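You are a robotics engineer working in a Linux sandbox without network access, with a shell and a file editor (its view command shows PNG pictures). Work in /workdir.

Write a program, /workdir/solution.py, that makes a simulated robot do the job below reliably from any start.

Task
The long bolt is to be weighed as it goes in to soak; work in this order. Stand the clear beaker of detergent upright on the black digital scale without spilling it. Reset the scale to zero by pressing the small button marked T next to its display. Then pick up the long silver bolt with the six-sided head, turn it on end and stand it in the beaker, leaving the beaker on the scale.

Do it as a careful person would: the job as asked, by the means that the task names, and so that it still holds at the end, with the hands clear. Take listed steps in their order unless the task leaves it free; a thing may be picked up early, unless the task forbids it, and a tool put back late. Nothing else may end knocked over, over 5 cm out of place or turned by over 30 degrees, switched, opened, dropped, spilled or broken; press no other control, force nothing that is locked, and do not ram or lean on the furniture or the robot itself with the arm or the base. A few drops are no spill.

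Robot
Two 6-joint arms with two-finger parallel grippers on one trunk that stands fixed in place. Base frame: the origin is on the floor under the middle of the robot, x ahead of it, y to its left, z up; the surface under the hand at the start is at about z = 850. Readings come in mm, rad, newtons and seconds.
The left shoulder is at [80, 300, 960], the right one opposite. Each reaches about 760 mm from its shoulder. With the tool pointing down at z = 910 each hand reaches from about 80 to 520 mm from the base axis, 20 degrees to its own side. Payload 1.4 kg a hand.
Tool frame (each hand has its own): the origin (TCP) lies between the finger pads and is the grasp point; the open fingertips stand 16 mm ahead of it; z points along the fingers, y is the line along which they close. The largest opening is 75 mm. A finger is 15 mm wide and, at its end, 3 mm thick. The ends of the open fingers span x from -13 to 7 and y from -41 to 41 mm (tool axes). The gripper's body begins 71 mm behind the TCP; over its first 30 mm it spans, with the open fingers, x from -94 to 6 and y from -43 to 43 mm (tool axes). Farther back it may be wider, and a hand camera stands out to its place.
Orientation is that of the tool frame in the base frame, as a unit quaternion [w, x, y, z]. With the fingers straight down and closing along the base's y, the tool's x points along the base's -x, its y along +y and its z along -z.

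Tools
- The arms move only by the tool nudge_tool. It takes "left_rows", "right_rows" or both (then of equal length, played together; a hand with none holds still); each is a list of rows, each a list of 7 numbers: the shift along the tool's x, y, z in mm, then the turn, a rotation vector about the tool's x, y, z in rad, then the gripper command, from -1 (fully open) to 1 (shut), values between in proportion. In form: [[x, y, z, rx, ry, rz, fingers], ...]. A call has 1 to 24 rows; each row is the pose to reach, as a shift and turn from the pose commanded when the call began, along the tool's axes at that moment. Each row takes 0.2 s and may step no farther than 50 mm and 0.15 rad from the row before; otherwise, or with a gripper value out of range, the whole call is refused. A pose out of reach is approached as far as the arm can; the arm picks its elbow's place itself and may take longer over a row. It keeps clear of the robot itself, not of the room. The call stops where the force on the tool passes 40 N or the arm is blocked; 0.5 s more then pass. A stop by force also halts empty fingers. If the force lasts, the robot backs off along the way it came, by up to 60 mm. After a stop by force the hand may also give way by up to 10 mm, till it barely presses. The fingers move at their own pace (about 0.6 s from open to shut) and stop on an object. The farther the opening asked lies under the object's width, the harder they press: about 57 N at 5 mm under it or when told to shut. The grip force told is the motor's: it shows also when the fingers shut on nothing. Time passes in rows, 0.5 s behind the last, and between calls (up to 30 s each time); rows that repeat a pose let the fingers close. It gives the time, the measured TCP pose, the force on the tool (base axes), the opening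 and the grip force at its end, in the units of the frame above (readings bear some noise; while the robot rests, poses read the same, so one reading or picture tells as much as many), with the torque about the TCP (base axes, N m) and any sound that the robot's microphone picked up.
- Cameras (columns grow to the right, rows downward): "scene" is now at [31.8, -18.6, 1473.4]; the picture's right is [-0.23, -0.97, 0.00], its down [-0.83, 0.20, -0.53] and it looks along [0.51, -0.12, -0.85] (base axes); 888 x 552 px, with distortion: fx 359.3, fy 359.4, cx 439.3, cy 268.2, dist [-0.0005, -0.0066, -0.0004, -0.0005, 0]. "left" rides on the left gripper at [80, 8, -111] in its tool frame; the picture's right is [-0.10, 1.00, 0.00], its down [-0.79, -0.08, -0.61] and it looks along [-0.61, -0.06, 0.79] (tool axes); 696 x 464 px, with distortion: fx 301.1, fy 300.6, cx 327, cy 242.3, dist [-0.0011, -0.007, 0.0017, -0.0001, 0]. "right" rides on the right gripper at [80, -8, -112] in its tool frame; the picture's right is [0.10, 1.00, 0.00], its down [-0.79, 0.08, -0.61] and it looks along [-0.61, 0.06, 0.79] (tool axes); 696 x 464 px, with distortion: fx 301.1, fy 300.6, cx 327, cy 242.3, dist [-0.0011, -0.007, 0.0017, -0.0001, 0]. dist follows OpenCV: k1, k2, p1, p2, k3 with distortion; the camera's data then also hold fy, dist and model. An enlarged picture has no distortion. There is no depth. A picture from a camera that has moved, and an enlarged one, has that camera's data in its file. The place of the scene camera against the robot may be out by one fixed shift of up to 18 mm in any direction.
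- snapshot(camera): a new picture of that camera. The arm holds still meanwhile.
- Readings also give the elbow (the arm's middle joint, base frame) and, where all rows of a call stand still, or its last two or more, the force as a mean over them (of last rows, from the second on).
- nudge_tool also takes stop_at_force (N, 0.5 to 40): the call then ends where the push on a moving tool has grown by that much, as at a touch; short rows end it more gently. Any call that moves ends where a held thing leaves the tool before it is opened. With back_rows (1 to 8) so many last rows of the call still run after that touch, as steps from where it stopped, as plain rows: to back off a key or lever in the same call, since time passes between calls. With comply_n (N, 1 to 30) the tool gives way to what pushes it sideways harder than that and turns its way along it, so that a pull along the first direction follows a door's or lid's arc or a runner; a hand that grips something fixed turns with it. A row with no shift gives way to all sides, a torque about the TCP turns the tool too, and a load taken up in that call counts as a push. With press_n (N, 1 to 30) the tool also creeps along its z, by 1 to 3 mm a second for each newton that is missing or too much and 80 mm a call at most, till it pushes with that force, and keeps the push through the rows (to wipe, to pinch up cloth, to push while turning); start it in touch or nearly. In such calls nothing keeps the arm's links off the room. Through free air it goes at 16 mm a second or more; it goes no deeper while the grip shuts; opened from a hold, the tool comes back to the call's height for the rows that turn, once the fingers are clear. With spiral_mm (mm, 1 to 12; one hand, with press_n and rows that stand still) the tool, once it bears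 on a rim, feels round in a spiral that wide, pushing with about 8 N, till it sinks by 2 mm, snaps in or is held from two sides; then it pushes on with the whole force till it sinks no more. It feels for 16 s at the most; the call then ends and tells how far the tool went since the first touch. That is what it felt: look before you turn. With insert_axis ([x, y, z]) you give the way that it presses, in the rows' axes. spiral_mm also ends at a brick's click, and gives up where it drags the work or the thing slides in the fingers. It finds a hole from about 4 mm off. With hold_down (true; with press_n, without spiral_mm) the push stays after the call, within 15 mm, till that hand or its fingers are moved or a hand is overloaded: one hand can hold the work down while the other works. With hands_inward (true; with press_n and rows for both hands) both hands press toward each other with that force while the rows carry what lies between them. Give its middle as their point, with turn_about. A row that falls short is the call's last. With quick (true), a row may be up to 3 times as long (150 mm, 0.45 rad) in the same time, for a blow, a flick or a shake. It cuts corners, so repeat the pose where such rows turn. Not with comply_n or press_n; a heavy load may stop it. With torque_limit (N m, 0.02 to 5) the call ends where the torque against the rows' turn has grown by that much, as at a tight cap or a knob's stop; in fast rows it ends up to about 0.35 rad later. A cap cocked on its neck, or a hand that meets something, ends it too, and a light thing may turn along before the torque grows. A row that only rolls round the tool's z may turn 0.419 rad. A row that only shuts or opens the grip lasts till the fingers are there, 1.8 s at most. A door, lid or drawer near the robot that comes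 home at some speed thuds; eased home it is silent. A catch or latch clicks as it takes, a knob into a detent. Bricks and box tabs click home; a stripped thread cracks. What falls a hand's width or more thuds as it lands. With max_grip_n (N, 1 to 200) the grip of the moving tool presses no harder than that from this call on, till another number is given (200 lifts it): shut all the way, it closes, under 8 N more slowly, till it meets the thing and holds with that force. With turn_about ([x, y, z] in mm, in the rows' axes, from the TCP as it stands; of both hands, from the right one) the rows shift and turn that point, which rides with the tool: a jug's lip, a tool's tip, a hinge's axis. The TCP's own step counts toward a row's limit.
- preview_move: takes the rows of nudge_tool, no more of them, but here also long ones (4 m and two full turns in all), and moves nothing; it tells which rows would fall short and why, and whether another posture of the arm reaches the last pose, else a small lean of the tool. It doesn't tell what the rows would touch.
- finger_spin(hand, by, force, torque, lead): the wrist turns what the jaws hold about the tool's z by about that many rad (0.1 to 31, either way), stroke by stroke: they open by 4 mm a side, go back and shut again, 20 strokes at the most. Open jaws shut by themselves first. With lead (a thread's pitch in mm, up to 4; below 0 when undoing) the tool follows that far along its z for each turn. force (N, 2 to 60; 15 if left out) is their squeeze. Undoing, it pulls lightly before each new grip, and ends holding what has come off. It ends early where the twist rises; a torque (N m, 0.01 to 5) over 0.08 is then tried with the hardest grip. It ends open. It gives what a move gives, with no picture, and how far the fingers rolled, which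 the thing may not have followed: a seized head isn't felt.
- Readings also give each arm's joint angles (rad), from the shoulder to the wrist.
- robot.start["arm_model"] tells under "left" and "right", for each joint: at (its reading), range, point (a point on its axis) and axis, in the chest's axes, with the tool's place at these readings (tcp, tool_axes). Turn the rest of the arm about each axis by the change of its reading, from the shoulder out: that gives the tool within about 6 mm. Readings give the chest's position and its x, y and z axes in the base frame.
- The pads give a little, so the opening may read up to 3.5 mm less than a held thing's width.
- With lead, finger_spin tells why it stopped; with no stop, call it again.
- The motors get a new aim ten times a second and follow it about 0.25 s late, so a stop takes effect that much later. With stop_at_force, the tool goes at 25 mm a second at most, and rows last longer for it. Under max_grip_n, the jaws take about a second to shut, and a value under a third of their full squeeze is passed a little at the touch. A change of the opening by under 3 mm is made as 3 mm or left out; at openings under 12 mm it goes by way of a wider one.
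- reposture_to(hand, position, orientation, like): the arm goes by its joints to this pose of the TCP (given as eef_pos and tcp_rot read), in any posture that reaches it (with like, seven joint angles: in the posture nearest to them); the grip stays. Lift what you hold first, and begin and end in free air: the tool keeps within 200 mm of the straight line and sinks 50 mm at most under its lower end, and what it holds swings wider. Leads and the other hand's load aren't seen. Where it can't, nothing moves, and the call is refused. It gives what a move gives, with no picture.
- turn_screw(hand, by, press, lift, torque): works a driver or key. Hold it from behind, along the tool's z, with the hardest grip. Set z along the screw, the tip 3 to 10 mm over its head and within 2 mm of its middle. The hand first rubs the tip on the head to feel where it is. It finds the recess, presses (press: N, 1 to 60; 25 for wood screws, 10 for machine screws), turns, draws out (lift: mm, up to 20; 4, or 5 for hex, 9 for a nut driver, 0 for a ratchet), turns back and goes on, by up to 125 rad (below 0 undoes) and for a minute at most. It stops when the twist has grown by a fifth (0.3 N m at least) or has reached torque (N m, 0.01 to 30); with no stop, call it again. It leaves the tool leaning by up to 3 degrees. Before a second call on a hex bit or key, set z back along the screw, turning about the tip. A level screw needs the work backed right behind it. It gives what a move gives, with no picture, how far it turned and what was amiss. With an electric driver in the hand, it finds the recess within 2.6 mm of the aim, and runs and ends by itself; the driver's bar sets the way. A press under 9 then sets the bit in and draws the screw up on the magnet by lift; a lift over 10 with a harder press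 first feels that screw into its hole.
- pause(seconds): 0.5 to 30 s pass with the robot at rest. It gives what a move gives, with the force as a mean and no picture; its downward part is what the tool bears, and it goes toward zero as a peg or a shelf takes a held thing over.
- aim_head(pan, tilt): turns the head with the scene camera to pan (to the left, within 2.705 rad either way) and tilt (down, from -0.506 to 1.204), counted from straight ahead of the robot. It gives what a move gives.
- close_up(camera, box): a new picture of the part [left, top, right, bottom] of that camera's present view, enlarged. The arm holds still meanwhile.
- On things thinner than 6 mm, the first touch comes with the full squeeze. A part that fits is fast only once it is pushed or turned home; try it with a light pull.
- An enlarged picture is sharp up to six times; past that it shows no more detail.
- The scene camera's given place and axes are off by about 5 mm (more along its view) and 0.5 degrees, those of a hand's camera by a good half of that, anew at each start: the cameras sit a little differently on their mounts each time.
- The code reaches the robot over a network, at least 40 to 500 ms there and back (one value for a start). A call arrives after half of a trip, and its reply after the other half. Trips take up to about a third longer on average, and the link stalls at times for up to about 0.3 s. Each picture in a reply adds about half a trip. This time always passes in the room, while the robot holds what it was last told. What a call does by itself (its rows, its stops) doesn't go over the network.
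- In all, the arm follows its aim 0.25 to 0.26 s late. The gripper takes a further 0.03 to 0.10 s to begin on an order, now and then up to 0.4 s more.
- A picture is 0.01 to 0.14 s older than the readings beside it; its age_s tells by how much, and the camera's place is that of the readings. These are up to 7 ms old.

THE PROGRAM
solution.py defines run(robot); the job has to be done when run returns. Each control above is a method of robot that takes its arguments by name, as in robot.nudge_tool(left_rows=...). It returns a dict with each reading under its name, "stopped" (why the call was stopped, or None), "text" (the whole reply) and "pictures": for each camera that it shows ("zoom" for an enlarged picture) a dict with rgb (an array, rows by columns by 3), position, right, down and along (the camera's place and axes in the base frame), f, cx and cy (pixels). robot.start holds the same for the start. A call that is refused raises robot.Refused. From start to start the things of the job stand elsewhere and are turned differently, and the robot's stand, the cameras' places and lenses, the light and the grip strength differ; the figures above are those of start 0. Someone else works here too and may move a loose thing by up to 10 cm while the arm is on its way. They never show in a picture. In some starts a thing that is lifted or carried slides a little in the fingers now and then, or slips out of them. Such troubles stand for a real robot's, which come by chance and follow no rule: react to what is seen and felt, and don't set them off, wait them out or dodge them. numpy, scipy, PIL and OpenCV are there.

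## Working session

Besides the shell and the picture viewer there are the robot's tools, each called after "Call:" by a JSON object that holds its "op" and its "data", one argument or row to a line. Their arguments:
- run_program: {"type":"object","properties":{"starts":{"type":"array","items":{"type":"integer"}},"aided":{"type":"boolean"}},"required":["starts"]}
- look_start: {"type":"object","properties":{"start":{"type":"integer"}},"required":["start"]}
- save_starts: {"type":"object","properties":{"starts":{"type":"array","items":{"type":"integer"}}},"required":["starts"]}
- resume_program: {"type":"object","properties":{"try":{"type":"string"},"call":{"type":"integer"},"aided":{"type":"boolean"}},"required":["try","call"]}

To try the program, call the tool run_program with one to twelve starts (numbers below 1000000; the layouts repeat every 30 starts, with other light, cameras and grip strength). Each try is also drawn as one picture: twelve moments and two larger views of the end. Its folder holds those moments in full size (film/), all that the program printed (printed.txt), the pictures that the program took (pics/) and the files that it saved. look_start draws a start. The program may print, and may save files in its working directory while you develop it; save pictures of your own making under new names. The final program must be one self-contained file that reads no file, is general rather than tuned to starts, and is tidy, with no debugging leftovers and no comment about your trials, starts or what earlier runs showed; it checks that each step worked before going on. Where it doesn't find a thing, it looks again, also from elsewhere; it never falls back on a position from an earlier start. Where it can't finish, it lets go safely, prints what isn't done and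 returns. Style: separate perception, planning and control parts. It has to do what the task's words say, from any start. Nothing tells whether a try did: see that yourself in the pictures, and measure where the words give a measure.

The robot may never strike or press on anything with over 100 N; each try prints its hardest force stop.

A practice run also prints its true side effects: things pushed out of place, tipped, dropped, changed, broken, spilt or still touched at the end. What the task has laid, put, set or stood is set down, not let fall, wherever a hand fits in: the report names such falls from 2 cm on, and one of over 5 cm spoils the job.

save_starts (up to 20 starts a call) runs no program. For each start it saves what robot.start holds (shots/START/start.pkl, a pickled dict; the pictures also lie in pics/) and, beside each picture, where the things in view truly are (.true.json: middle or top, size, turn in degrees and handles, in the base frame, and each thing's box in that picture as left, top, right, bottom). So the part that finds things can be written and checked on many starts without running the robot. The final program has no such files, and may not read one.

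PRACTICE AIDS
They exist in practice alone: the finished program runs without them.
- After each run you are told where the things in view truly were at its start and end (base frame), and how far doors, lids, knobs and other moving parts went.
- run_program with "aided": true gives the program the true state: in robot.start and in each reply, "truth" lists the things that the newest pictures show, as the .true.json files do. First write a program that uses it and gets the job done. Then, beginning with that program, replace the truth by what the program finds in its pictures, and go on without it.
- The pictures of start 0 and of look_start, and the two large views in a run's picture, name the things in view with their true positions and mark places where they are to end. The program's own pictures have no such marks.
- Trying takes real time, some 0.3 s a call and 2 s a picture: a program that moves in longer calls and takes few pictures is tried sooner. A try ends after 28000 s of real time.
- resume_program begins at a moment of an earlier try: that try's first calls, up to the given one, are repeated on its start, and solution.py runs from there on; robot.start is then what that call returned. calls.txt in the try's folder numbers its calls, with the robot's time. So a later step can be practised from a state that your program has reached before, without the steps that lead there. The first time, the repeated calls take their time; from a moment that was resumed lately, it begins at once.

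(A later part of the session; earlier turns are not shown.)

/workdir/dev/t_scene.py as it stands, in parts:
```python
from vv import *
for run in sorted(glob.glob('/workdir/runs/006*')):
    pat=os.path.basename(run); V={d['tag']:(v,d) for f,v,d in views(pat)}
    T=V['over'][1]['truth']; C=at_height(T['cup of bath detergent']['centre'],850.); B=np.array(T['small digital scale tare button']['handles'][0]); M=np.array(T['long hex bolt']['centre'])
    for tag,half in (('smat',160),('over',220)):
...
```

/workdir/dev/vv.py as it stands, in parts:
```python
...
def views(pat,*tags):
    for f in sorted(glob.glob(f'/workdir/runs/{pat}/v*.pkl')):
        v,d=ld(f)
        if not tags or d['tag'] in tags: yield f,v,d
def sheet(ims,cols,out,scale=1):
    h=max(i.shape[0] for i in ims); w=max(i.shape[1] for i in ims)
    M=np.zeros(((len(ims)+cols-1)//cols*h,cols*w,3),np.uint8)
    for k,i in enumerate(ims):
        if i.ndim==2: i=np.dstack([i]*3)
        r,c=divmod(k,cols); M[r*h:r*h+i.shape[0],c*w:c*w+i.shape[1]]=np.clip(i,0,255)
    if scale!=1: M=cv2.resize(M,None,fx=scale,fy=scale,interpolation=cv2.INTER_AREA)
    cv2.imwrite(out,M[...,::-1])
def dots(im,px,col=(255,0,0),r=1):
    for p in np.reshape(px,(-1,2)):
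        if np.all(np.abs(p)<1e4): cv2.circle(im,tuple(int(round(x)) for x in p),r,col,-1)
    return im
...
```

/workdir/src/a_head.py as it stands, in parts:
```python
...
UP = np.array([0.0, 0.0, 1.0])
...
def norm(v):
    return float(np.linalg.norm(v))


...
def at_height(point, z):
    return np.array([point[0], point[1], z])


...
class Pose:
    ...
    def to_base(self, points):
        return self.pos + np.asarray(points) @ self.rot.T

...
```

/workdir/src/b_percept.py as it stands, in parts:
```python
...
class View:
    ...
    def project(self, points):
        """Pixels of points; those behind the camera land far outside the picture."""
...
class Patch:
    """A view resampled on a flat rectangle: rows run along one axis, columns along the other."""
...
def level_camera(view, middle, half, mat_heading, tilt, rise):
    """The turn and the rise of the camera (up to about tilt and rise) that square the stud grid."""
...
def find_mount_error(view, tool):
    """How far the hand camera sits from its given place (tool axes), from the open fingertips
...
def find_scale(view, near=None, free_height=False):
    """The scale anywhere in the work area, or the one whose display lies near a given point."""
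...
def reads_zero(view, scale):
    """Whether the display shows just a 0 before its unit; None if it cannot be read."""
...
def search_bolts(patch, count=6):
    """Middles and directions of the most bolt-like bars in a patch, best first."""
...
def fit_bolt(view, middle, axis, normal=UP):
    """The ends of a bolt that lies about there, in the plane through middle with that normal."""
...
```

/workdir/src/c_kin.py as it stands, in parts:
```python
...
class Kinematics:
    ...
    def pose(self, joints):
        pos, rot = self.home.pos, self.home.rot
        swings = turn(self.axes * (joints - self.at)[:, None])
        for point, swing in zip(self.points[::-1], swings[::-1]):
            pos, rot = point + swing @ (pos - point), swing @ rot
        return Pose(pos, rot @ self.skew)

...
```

View /workdir/view/m.png

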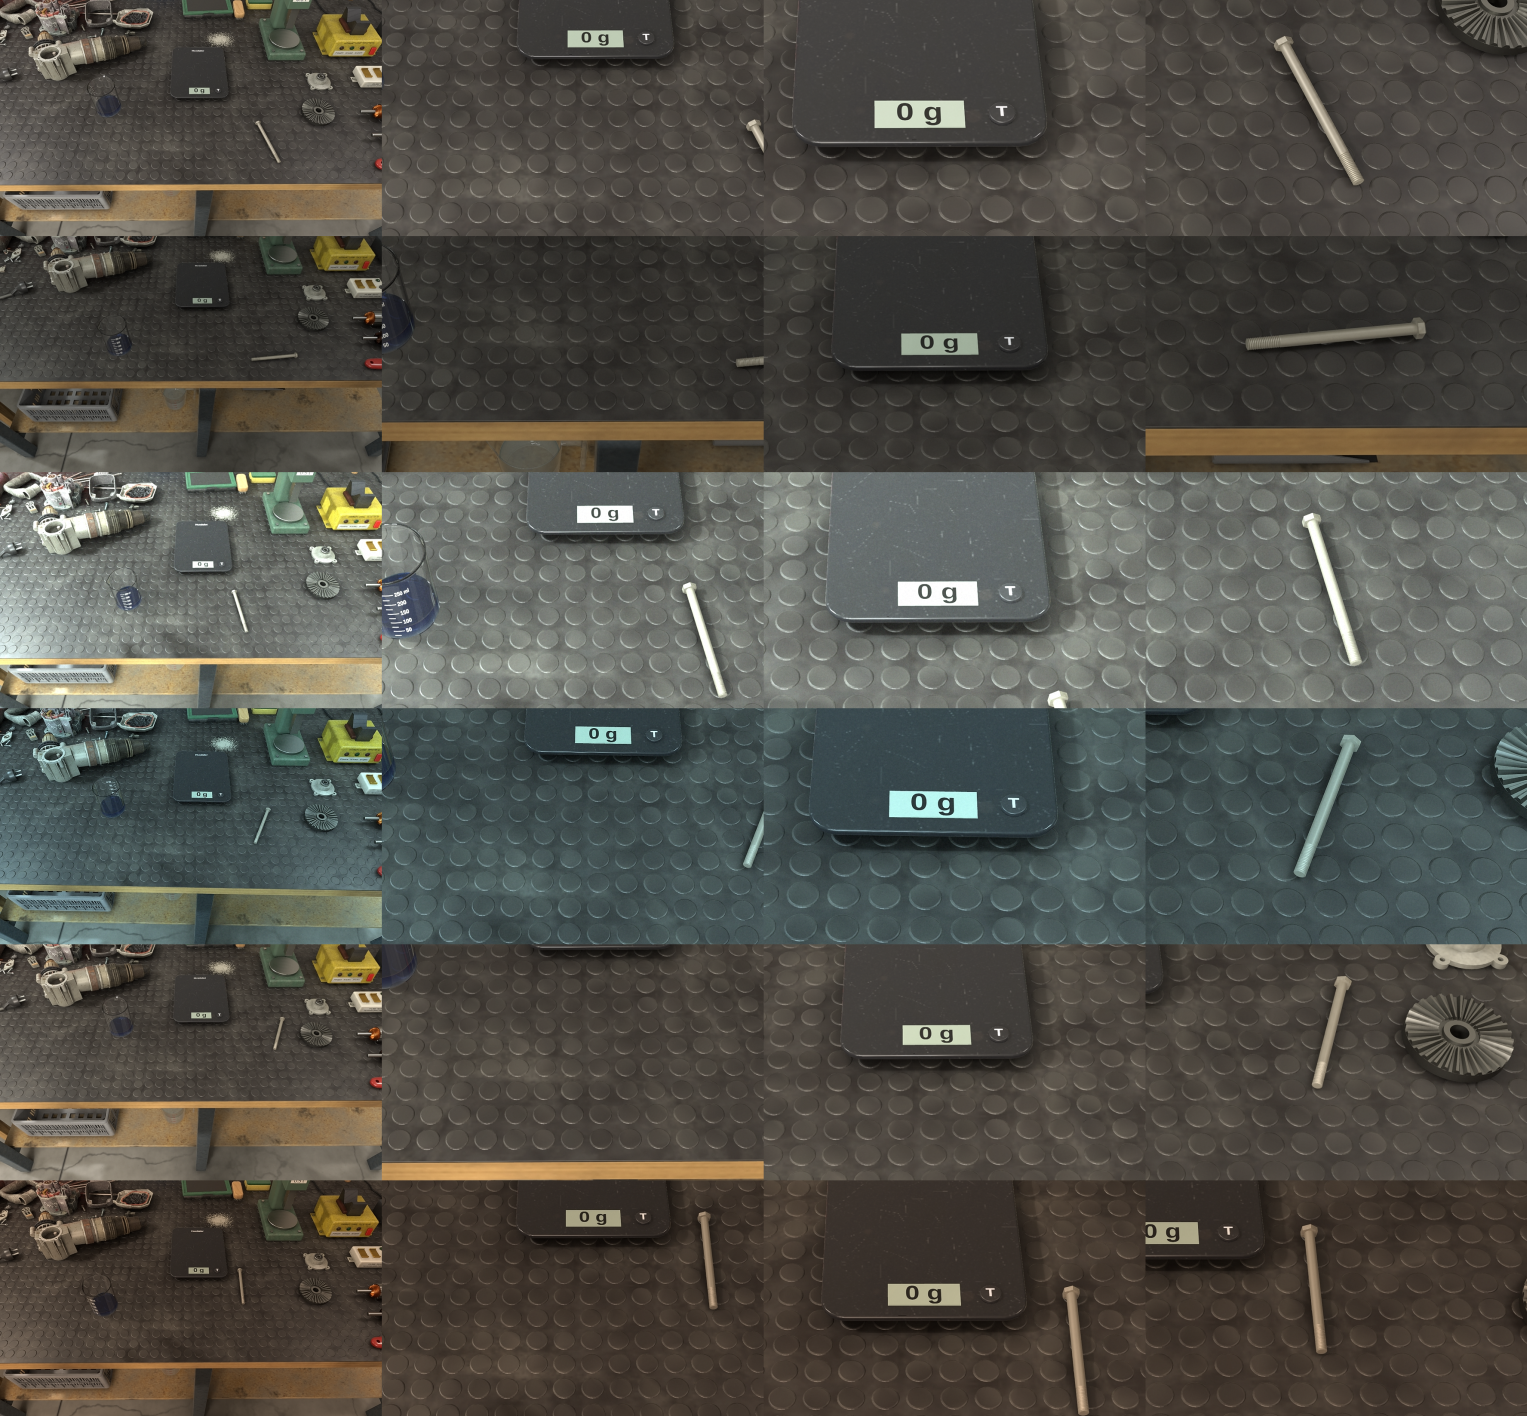

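```bash
cd /workdir/dev; cat > t_bolt.py <<'E'
from vv import *
ims=[]
for run in sorted(glob.glob('/workdir/runs/006*')):
    pat=os.path.basename(run); V={d['tag']:(v,d) for f,v,d in views(pat)}
    T=V['over'][1]['truth']; M=np.array(T['long hex bolt']['centre'])
    lv=level_camera(V['smat'][0],np.array([500,0,850.]),160,0.,np.radians(1.5),30)
    def fix(v): return replace(v,pose=Pose(v.pose.pos+UP*lv[1],lv[0]@v.pose.rot))
    for w in (fix(V['sbolt'][0]),V['bolt'][0]):
        c=search_bolts(Patch(w,at_height(M,855),110,1.5)); m,a=c[0]
        p=Patch(w,m,[20,85],0.2,[np.cross(a,UP),a]); im=(p.rgb*200/np.percentile(p.rgb,99)).clip(0,255).astype(np.uint8)
        for x in range(-80,81,10): cv2.line(im,(int(425+x/0.2),0),(int(425+x/0.2),12),(255,0,0))
        b=fit_bolt(w,m,a); print(pat,len(c),b and (b.middle-M,norm(b.head-b.tip)))
        if b:
            for e,col in ((b.head,(255,0,0)),(b.tip,(0,255,0))): dots(im,(((e-m)@p.axes.T)/0.2+p.half)[::-1],col,3)
        ims.append(im)
print(T['long hex bolt'])
sheet(ims,2,'/workdir/view/m.png')
E
python t_bolt.py
```

```text
006_start1 1 (array([-1.7, -1.2, -1. ]), 129.29999999999998)
006_start1 1 (array([ 0.1,  3.1, -1. ]), 131.10000000000002)
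006_start13 1 (array([-0.9, -5.5, -1. ]), 129.29999999999995)
006_start13 1 None
006_start19 1 (array([-0.9, -1.3, -1. ]), 130.80000000000004)
006_start19 1 (array([ 3.8,  1.1, -1. ]), 131.1)
006_start2 1 None
006_start2 1 None
006_start21 1 None
006_start21 1 None
006_start7 1 None
006_start7 1 None
{'name': 'long hex bolt', 'centre': [527.0, -153.0, 856.0], 'size': [124.0, 14.0, 12.0], 'yaw': 178.0, 'tilt': 0, 'foot_top_z': [850.0, 862.0]}
```

View /workdir/view/m.png

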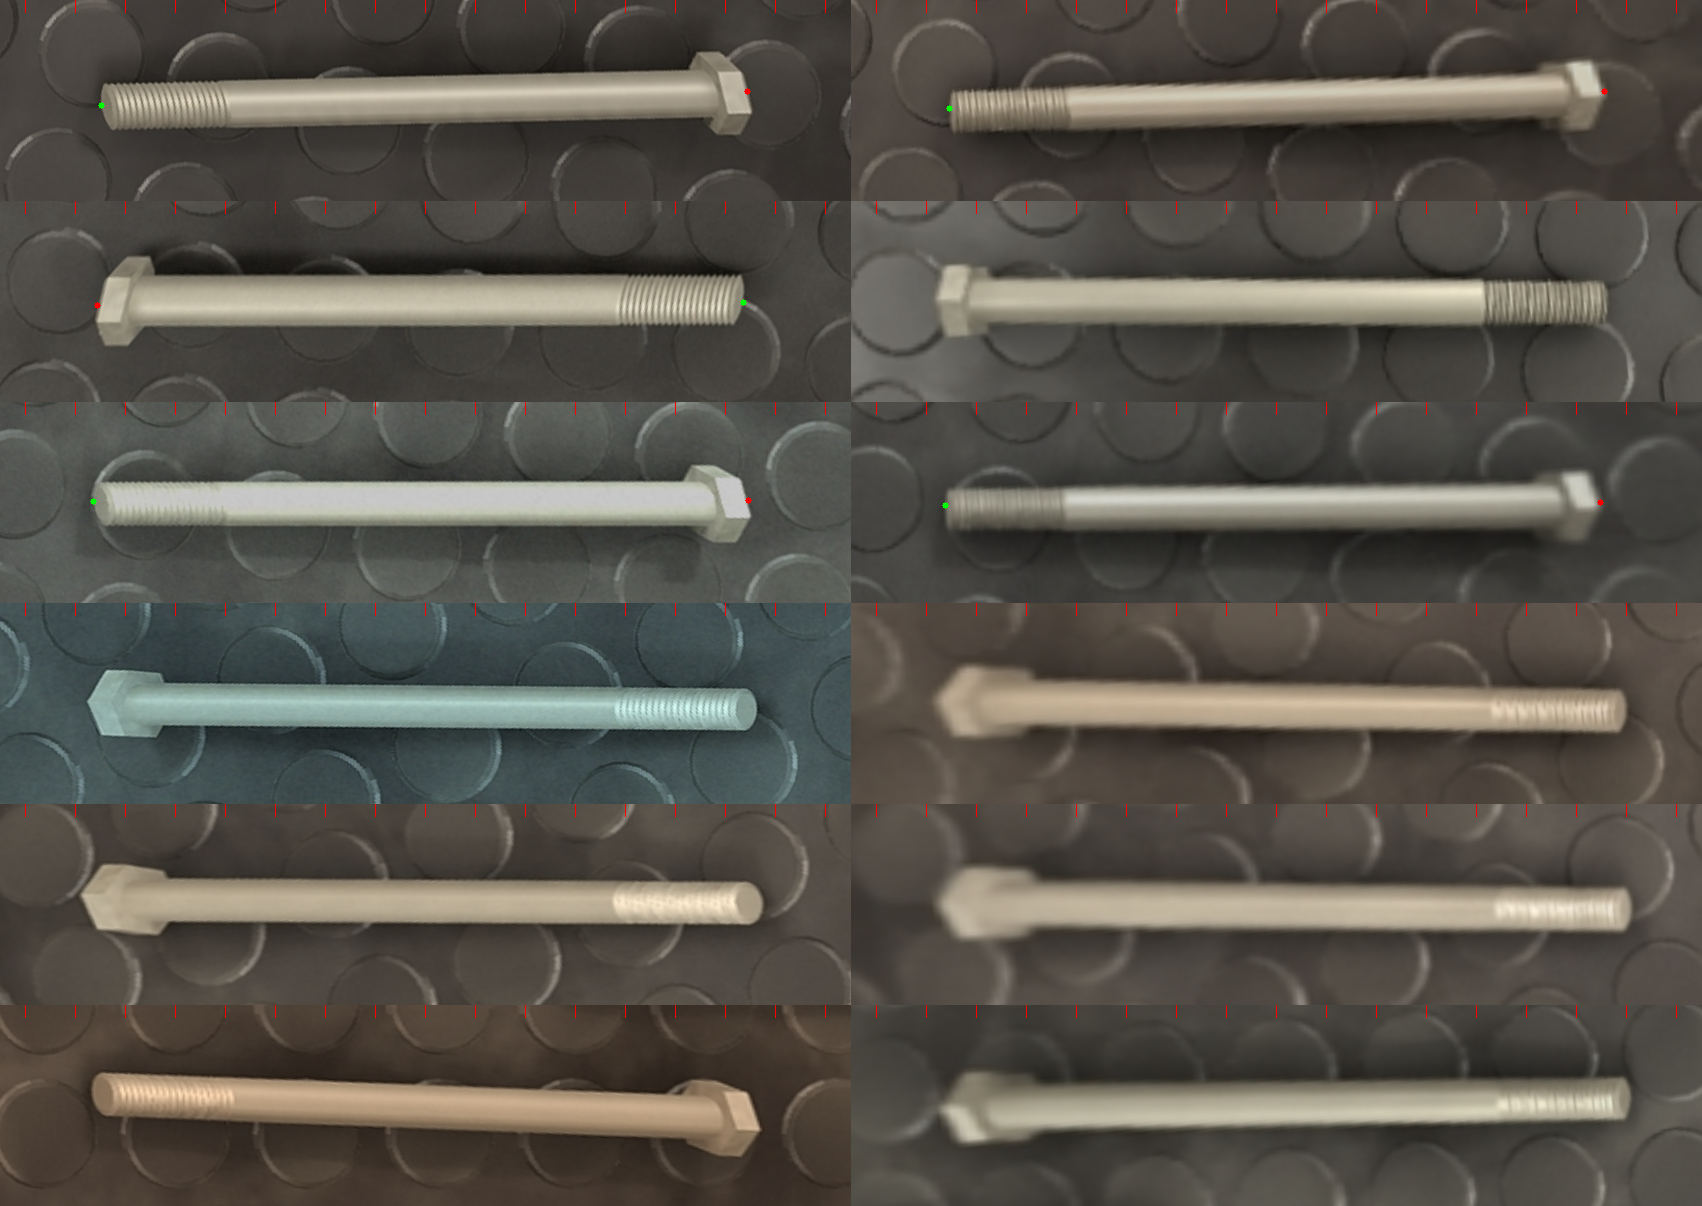

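```bash
cd /workdir/dev; cat > t_btn.py <<'E'
from vv import *
ims=[]
for run in sorted(glob.glob('/workdir/runs/006*')):
    pat=os.path.basename(run); me={}
    for f,v,d in views(pat,'tips'):
        me[d['kind']]=find_mount_error(v,Pose(d['tcp'],d['tool']))-[-4.2,0,3]
    for f,v,d in views(pat,'btnA','btnB'):
        B=np.array(d['truth']['small digital scale tare button']['handles'][0])
        v.pose=Pose(v.pose.pos+d['tool']@me[d['kind']],v.pose.rot)
        a,b=find_scale(v,B+[0,55,-3]),find_scale(v,B+[0,55,-3],True)
        print(pat,d['tag'],d['tcp']-B,round(np.degrees(np.arccos(-d['tool'][2,2]))),a and a.button-B,b and b.button-B,a and reads_zero(v,a))
        im=v.rgb.astype(np.uint8).copy(); t=Pose(d['tcp'],d['tool']); dots(im,v.project(t.to_base([[5,0,16],[-4,0,16],[0,0,0]])),r=3); ims.append(im)
sheet(ims,4,'/workdir/view/m.png',0.6)
E
python t_btn.py
```

```text
006_start1 btnA [ 0.4 -1.2 65.2] 30 [0.5 5.9 0. ] [-3.8  3.5  4.7] True
006_start1 btnB [-0.3 -0.1 32.3] 30 [3.1 7.  0. ] [-3.9  3.3  5.3] True
006_start13 btnA [ 0.7 -1.9 65.9] 50 [-2.  -3.3  0. ] [-1.1 -3.  -0.5] True
006_start13 btnB [-0.1  0.8 31.6] 50 [ 1.  -4.2  0. ] [-0.4 -4.7  0.4] True
006_start19 btnA [ 0.5 -2.2 70.3] 31 [3.9 6.8 0. ] [-0.8  4.5  4.8] True
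006_start19 btnB [ 0.1 -0.1 28.6] 30 [4.4 8.1 0. ] [-1.2  5.3  4. ] True
006_start2 btnA [ 0.5 -1.1 64. ] 30 [5.4 5.1 0. ] [0.1 2.2 5.7] True
006_start2 btnB [ 1.1 -0.7 29.6] 30 [8.2 7.8 0. ] [-0.6  3.1  6.5] True
006_start21 btnA [ 0.1 -1.3 65.8] 40 [2.4 3.8 0. ] [-1.4  1.8  3.2] True
006_start21 btnB [ 0.6  0.5 28.2] 40 [7.1 6.4 0. ] [-2.2  1.8  4.6] True
006_start7 btnA [ 0.7  0.3 62.1] 30 [-1.1  2.9  0. ] [-0.5  3.2 -0.6] True
006_start7 btnB [-0.1  0.1 29.1] 30 [-0.9  1.7  0. ] [-1.1  1.6  0.2] True
```

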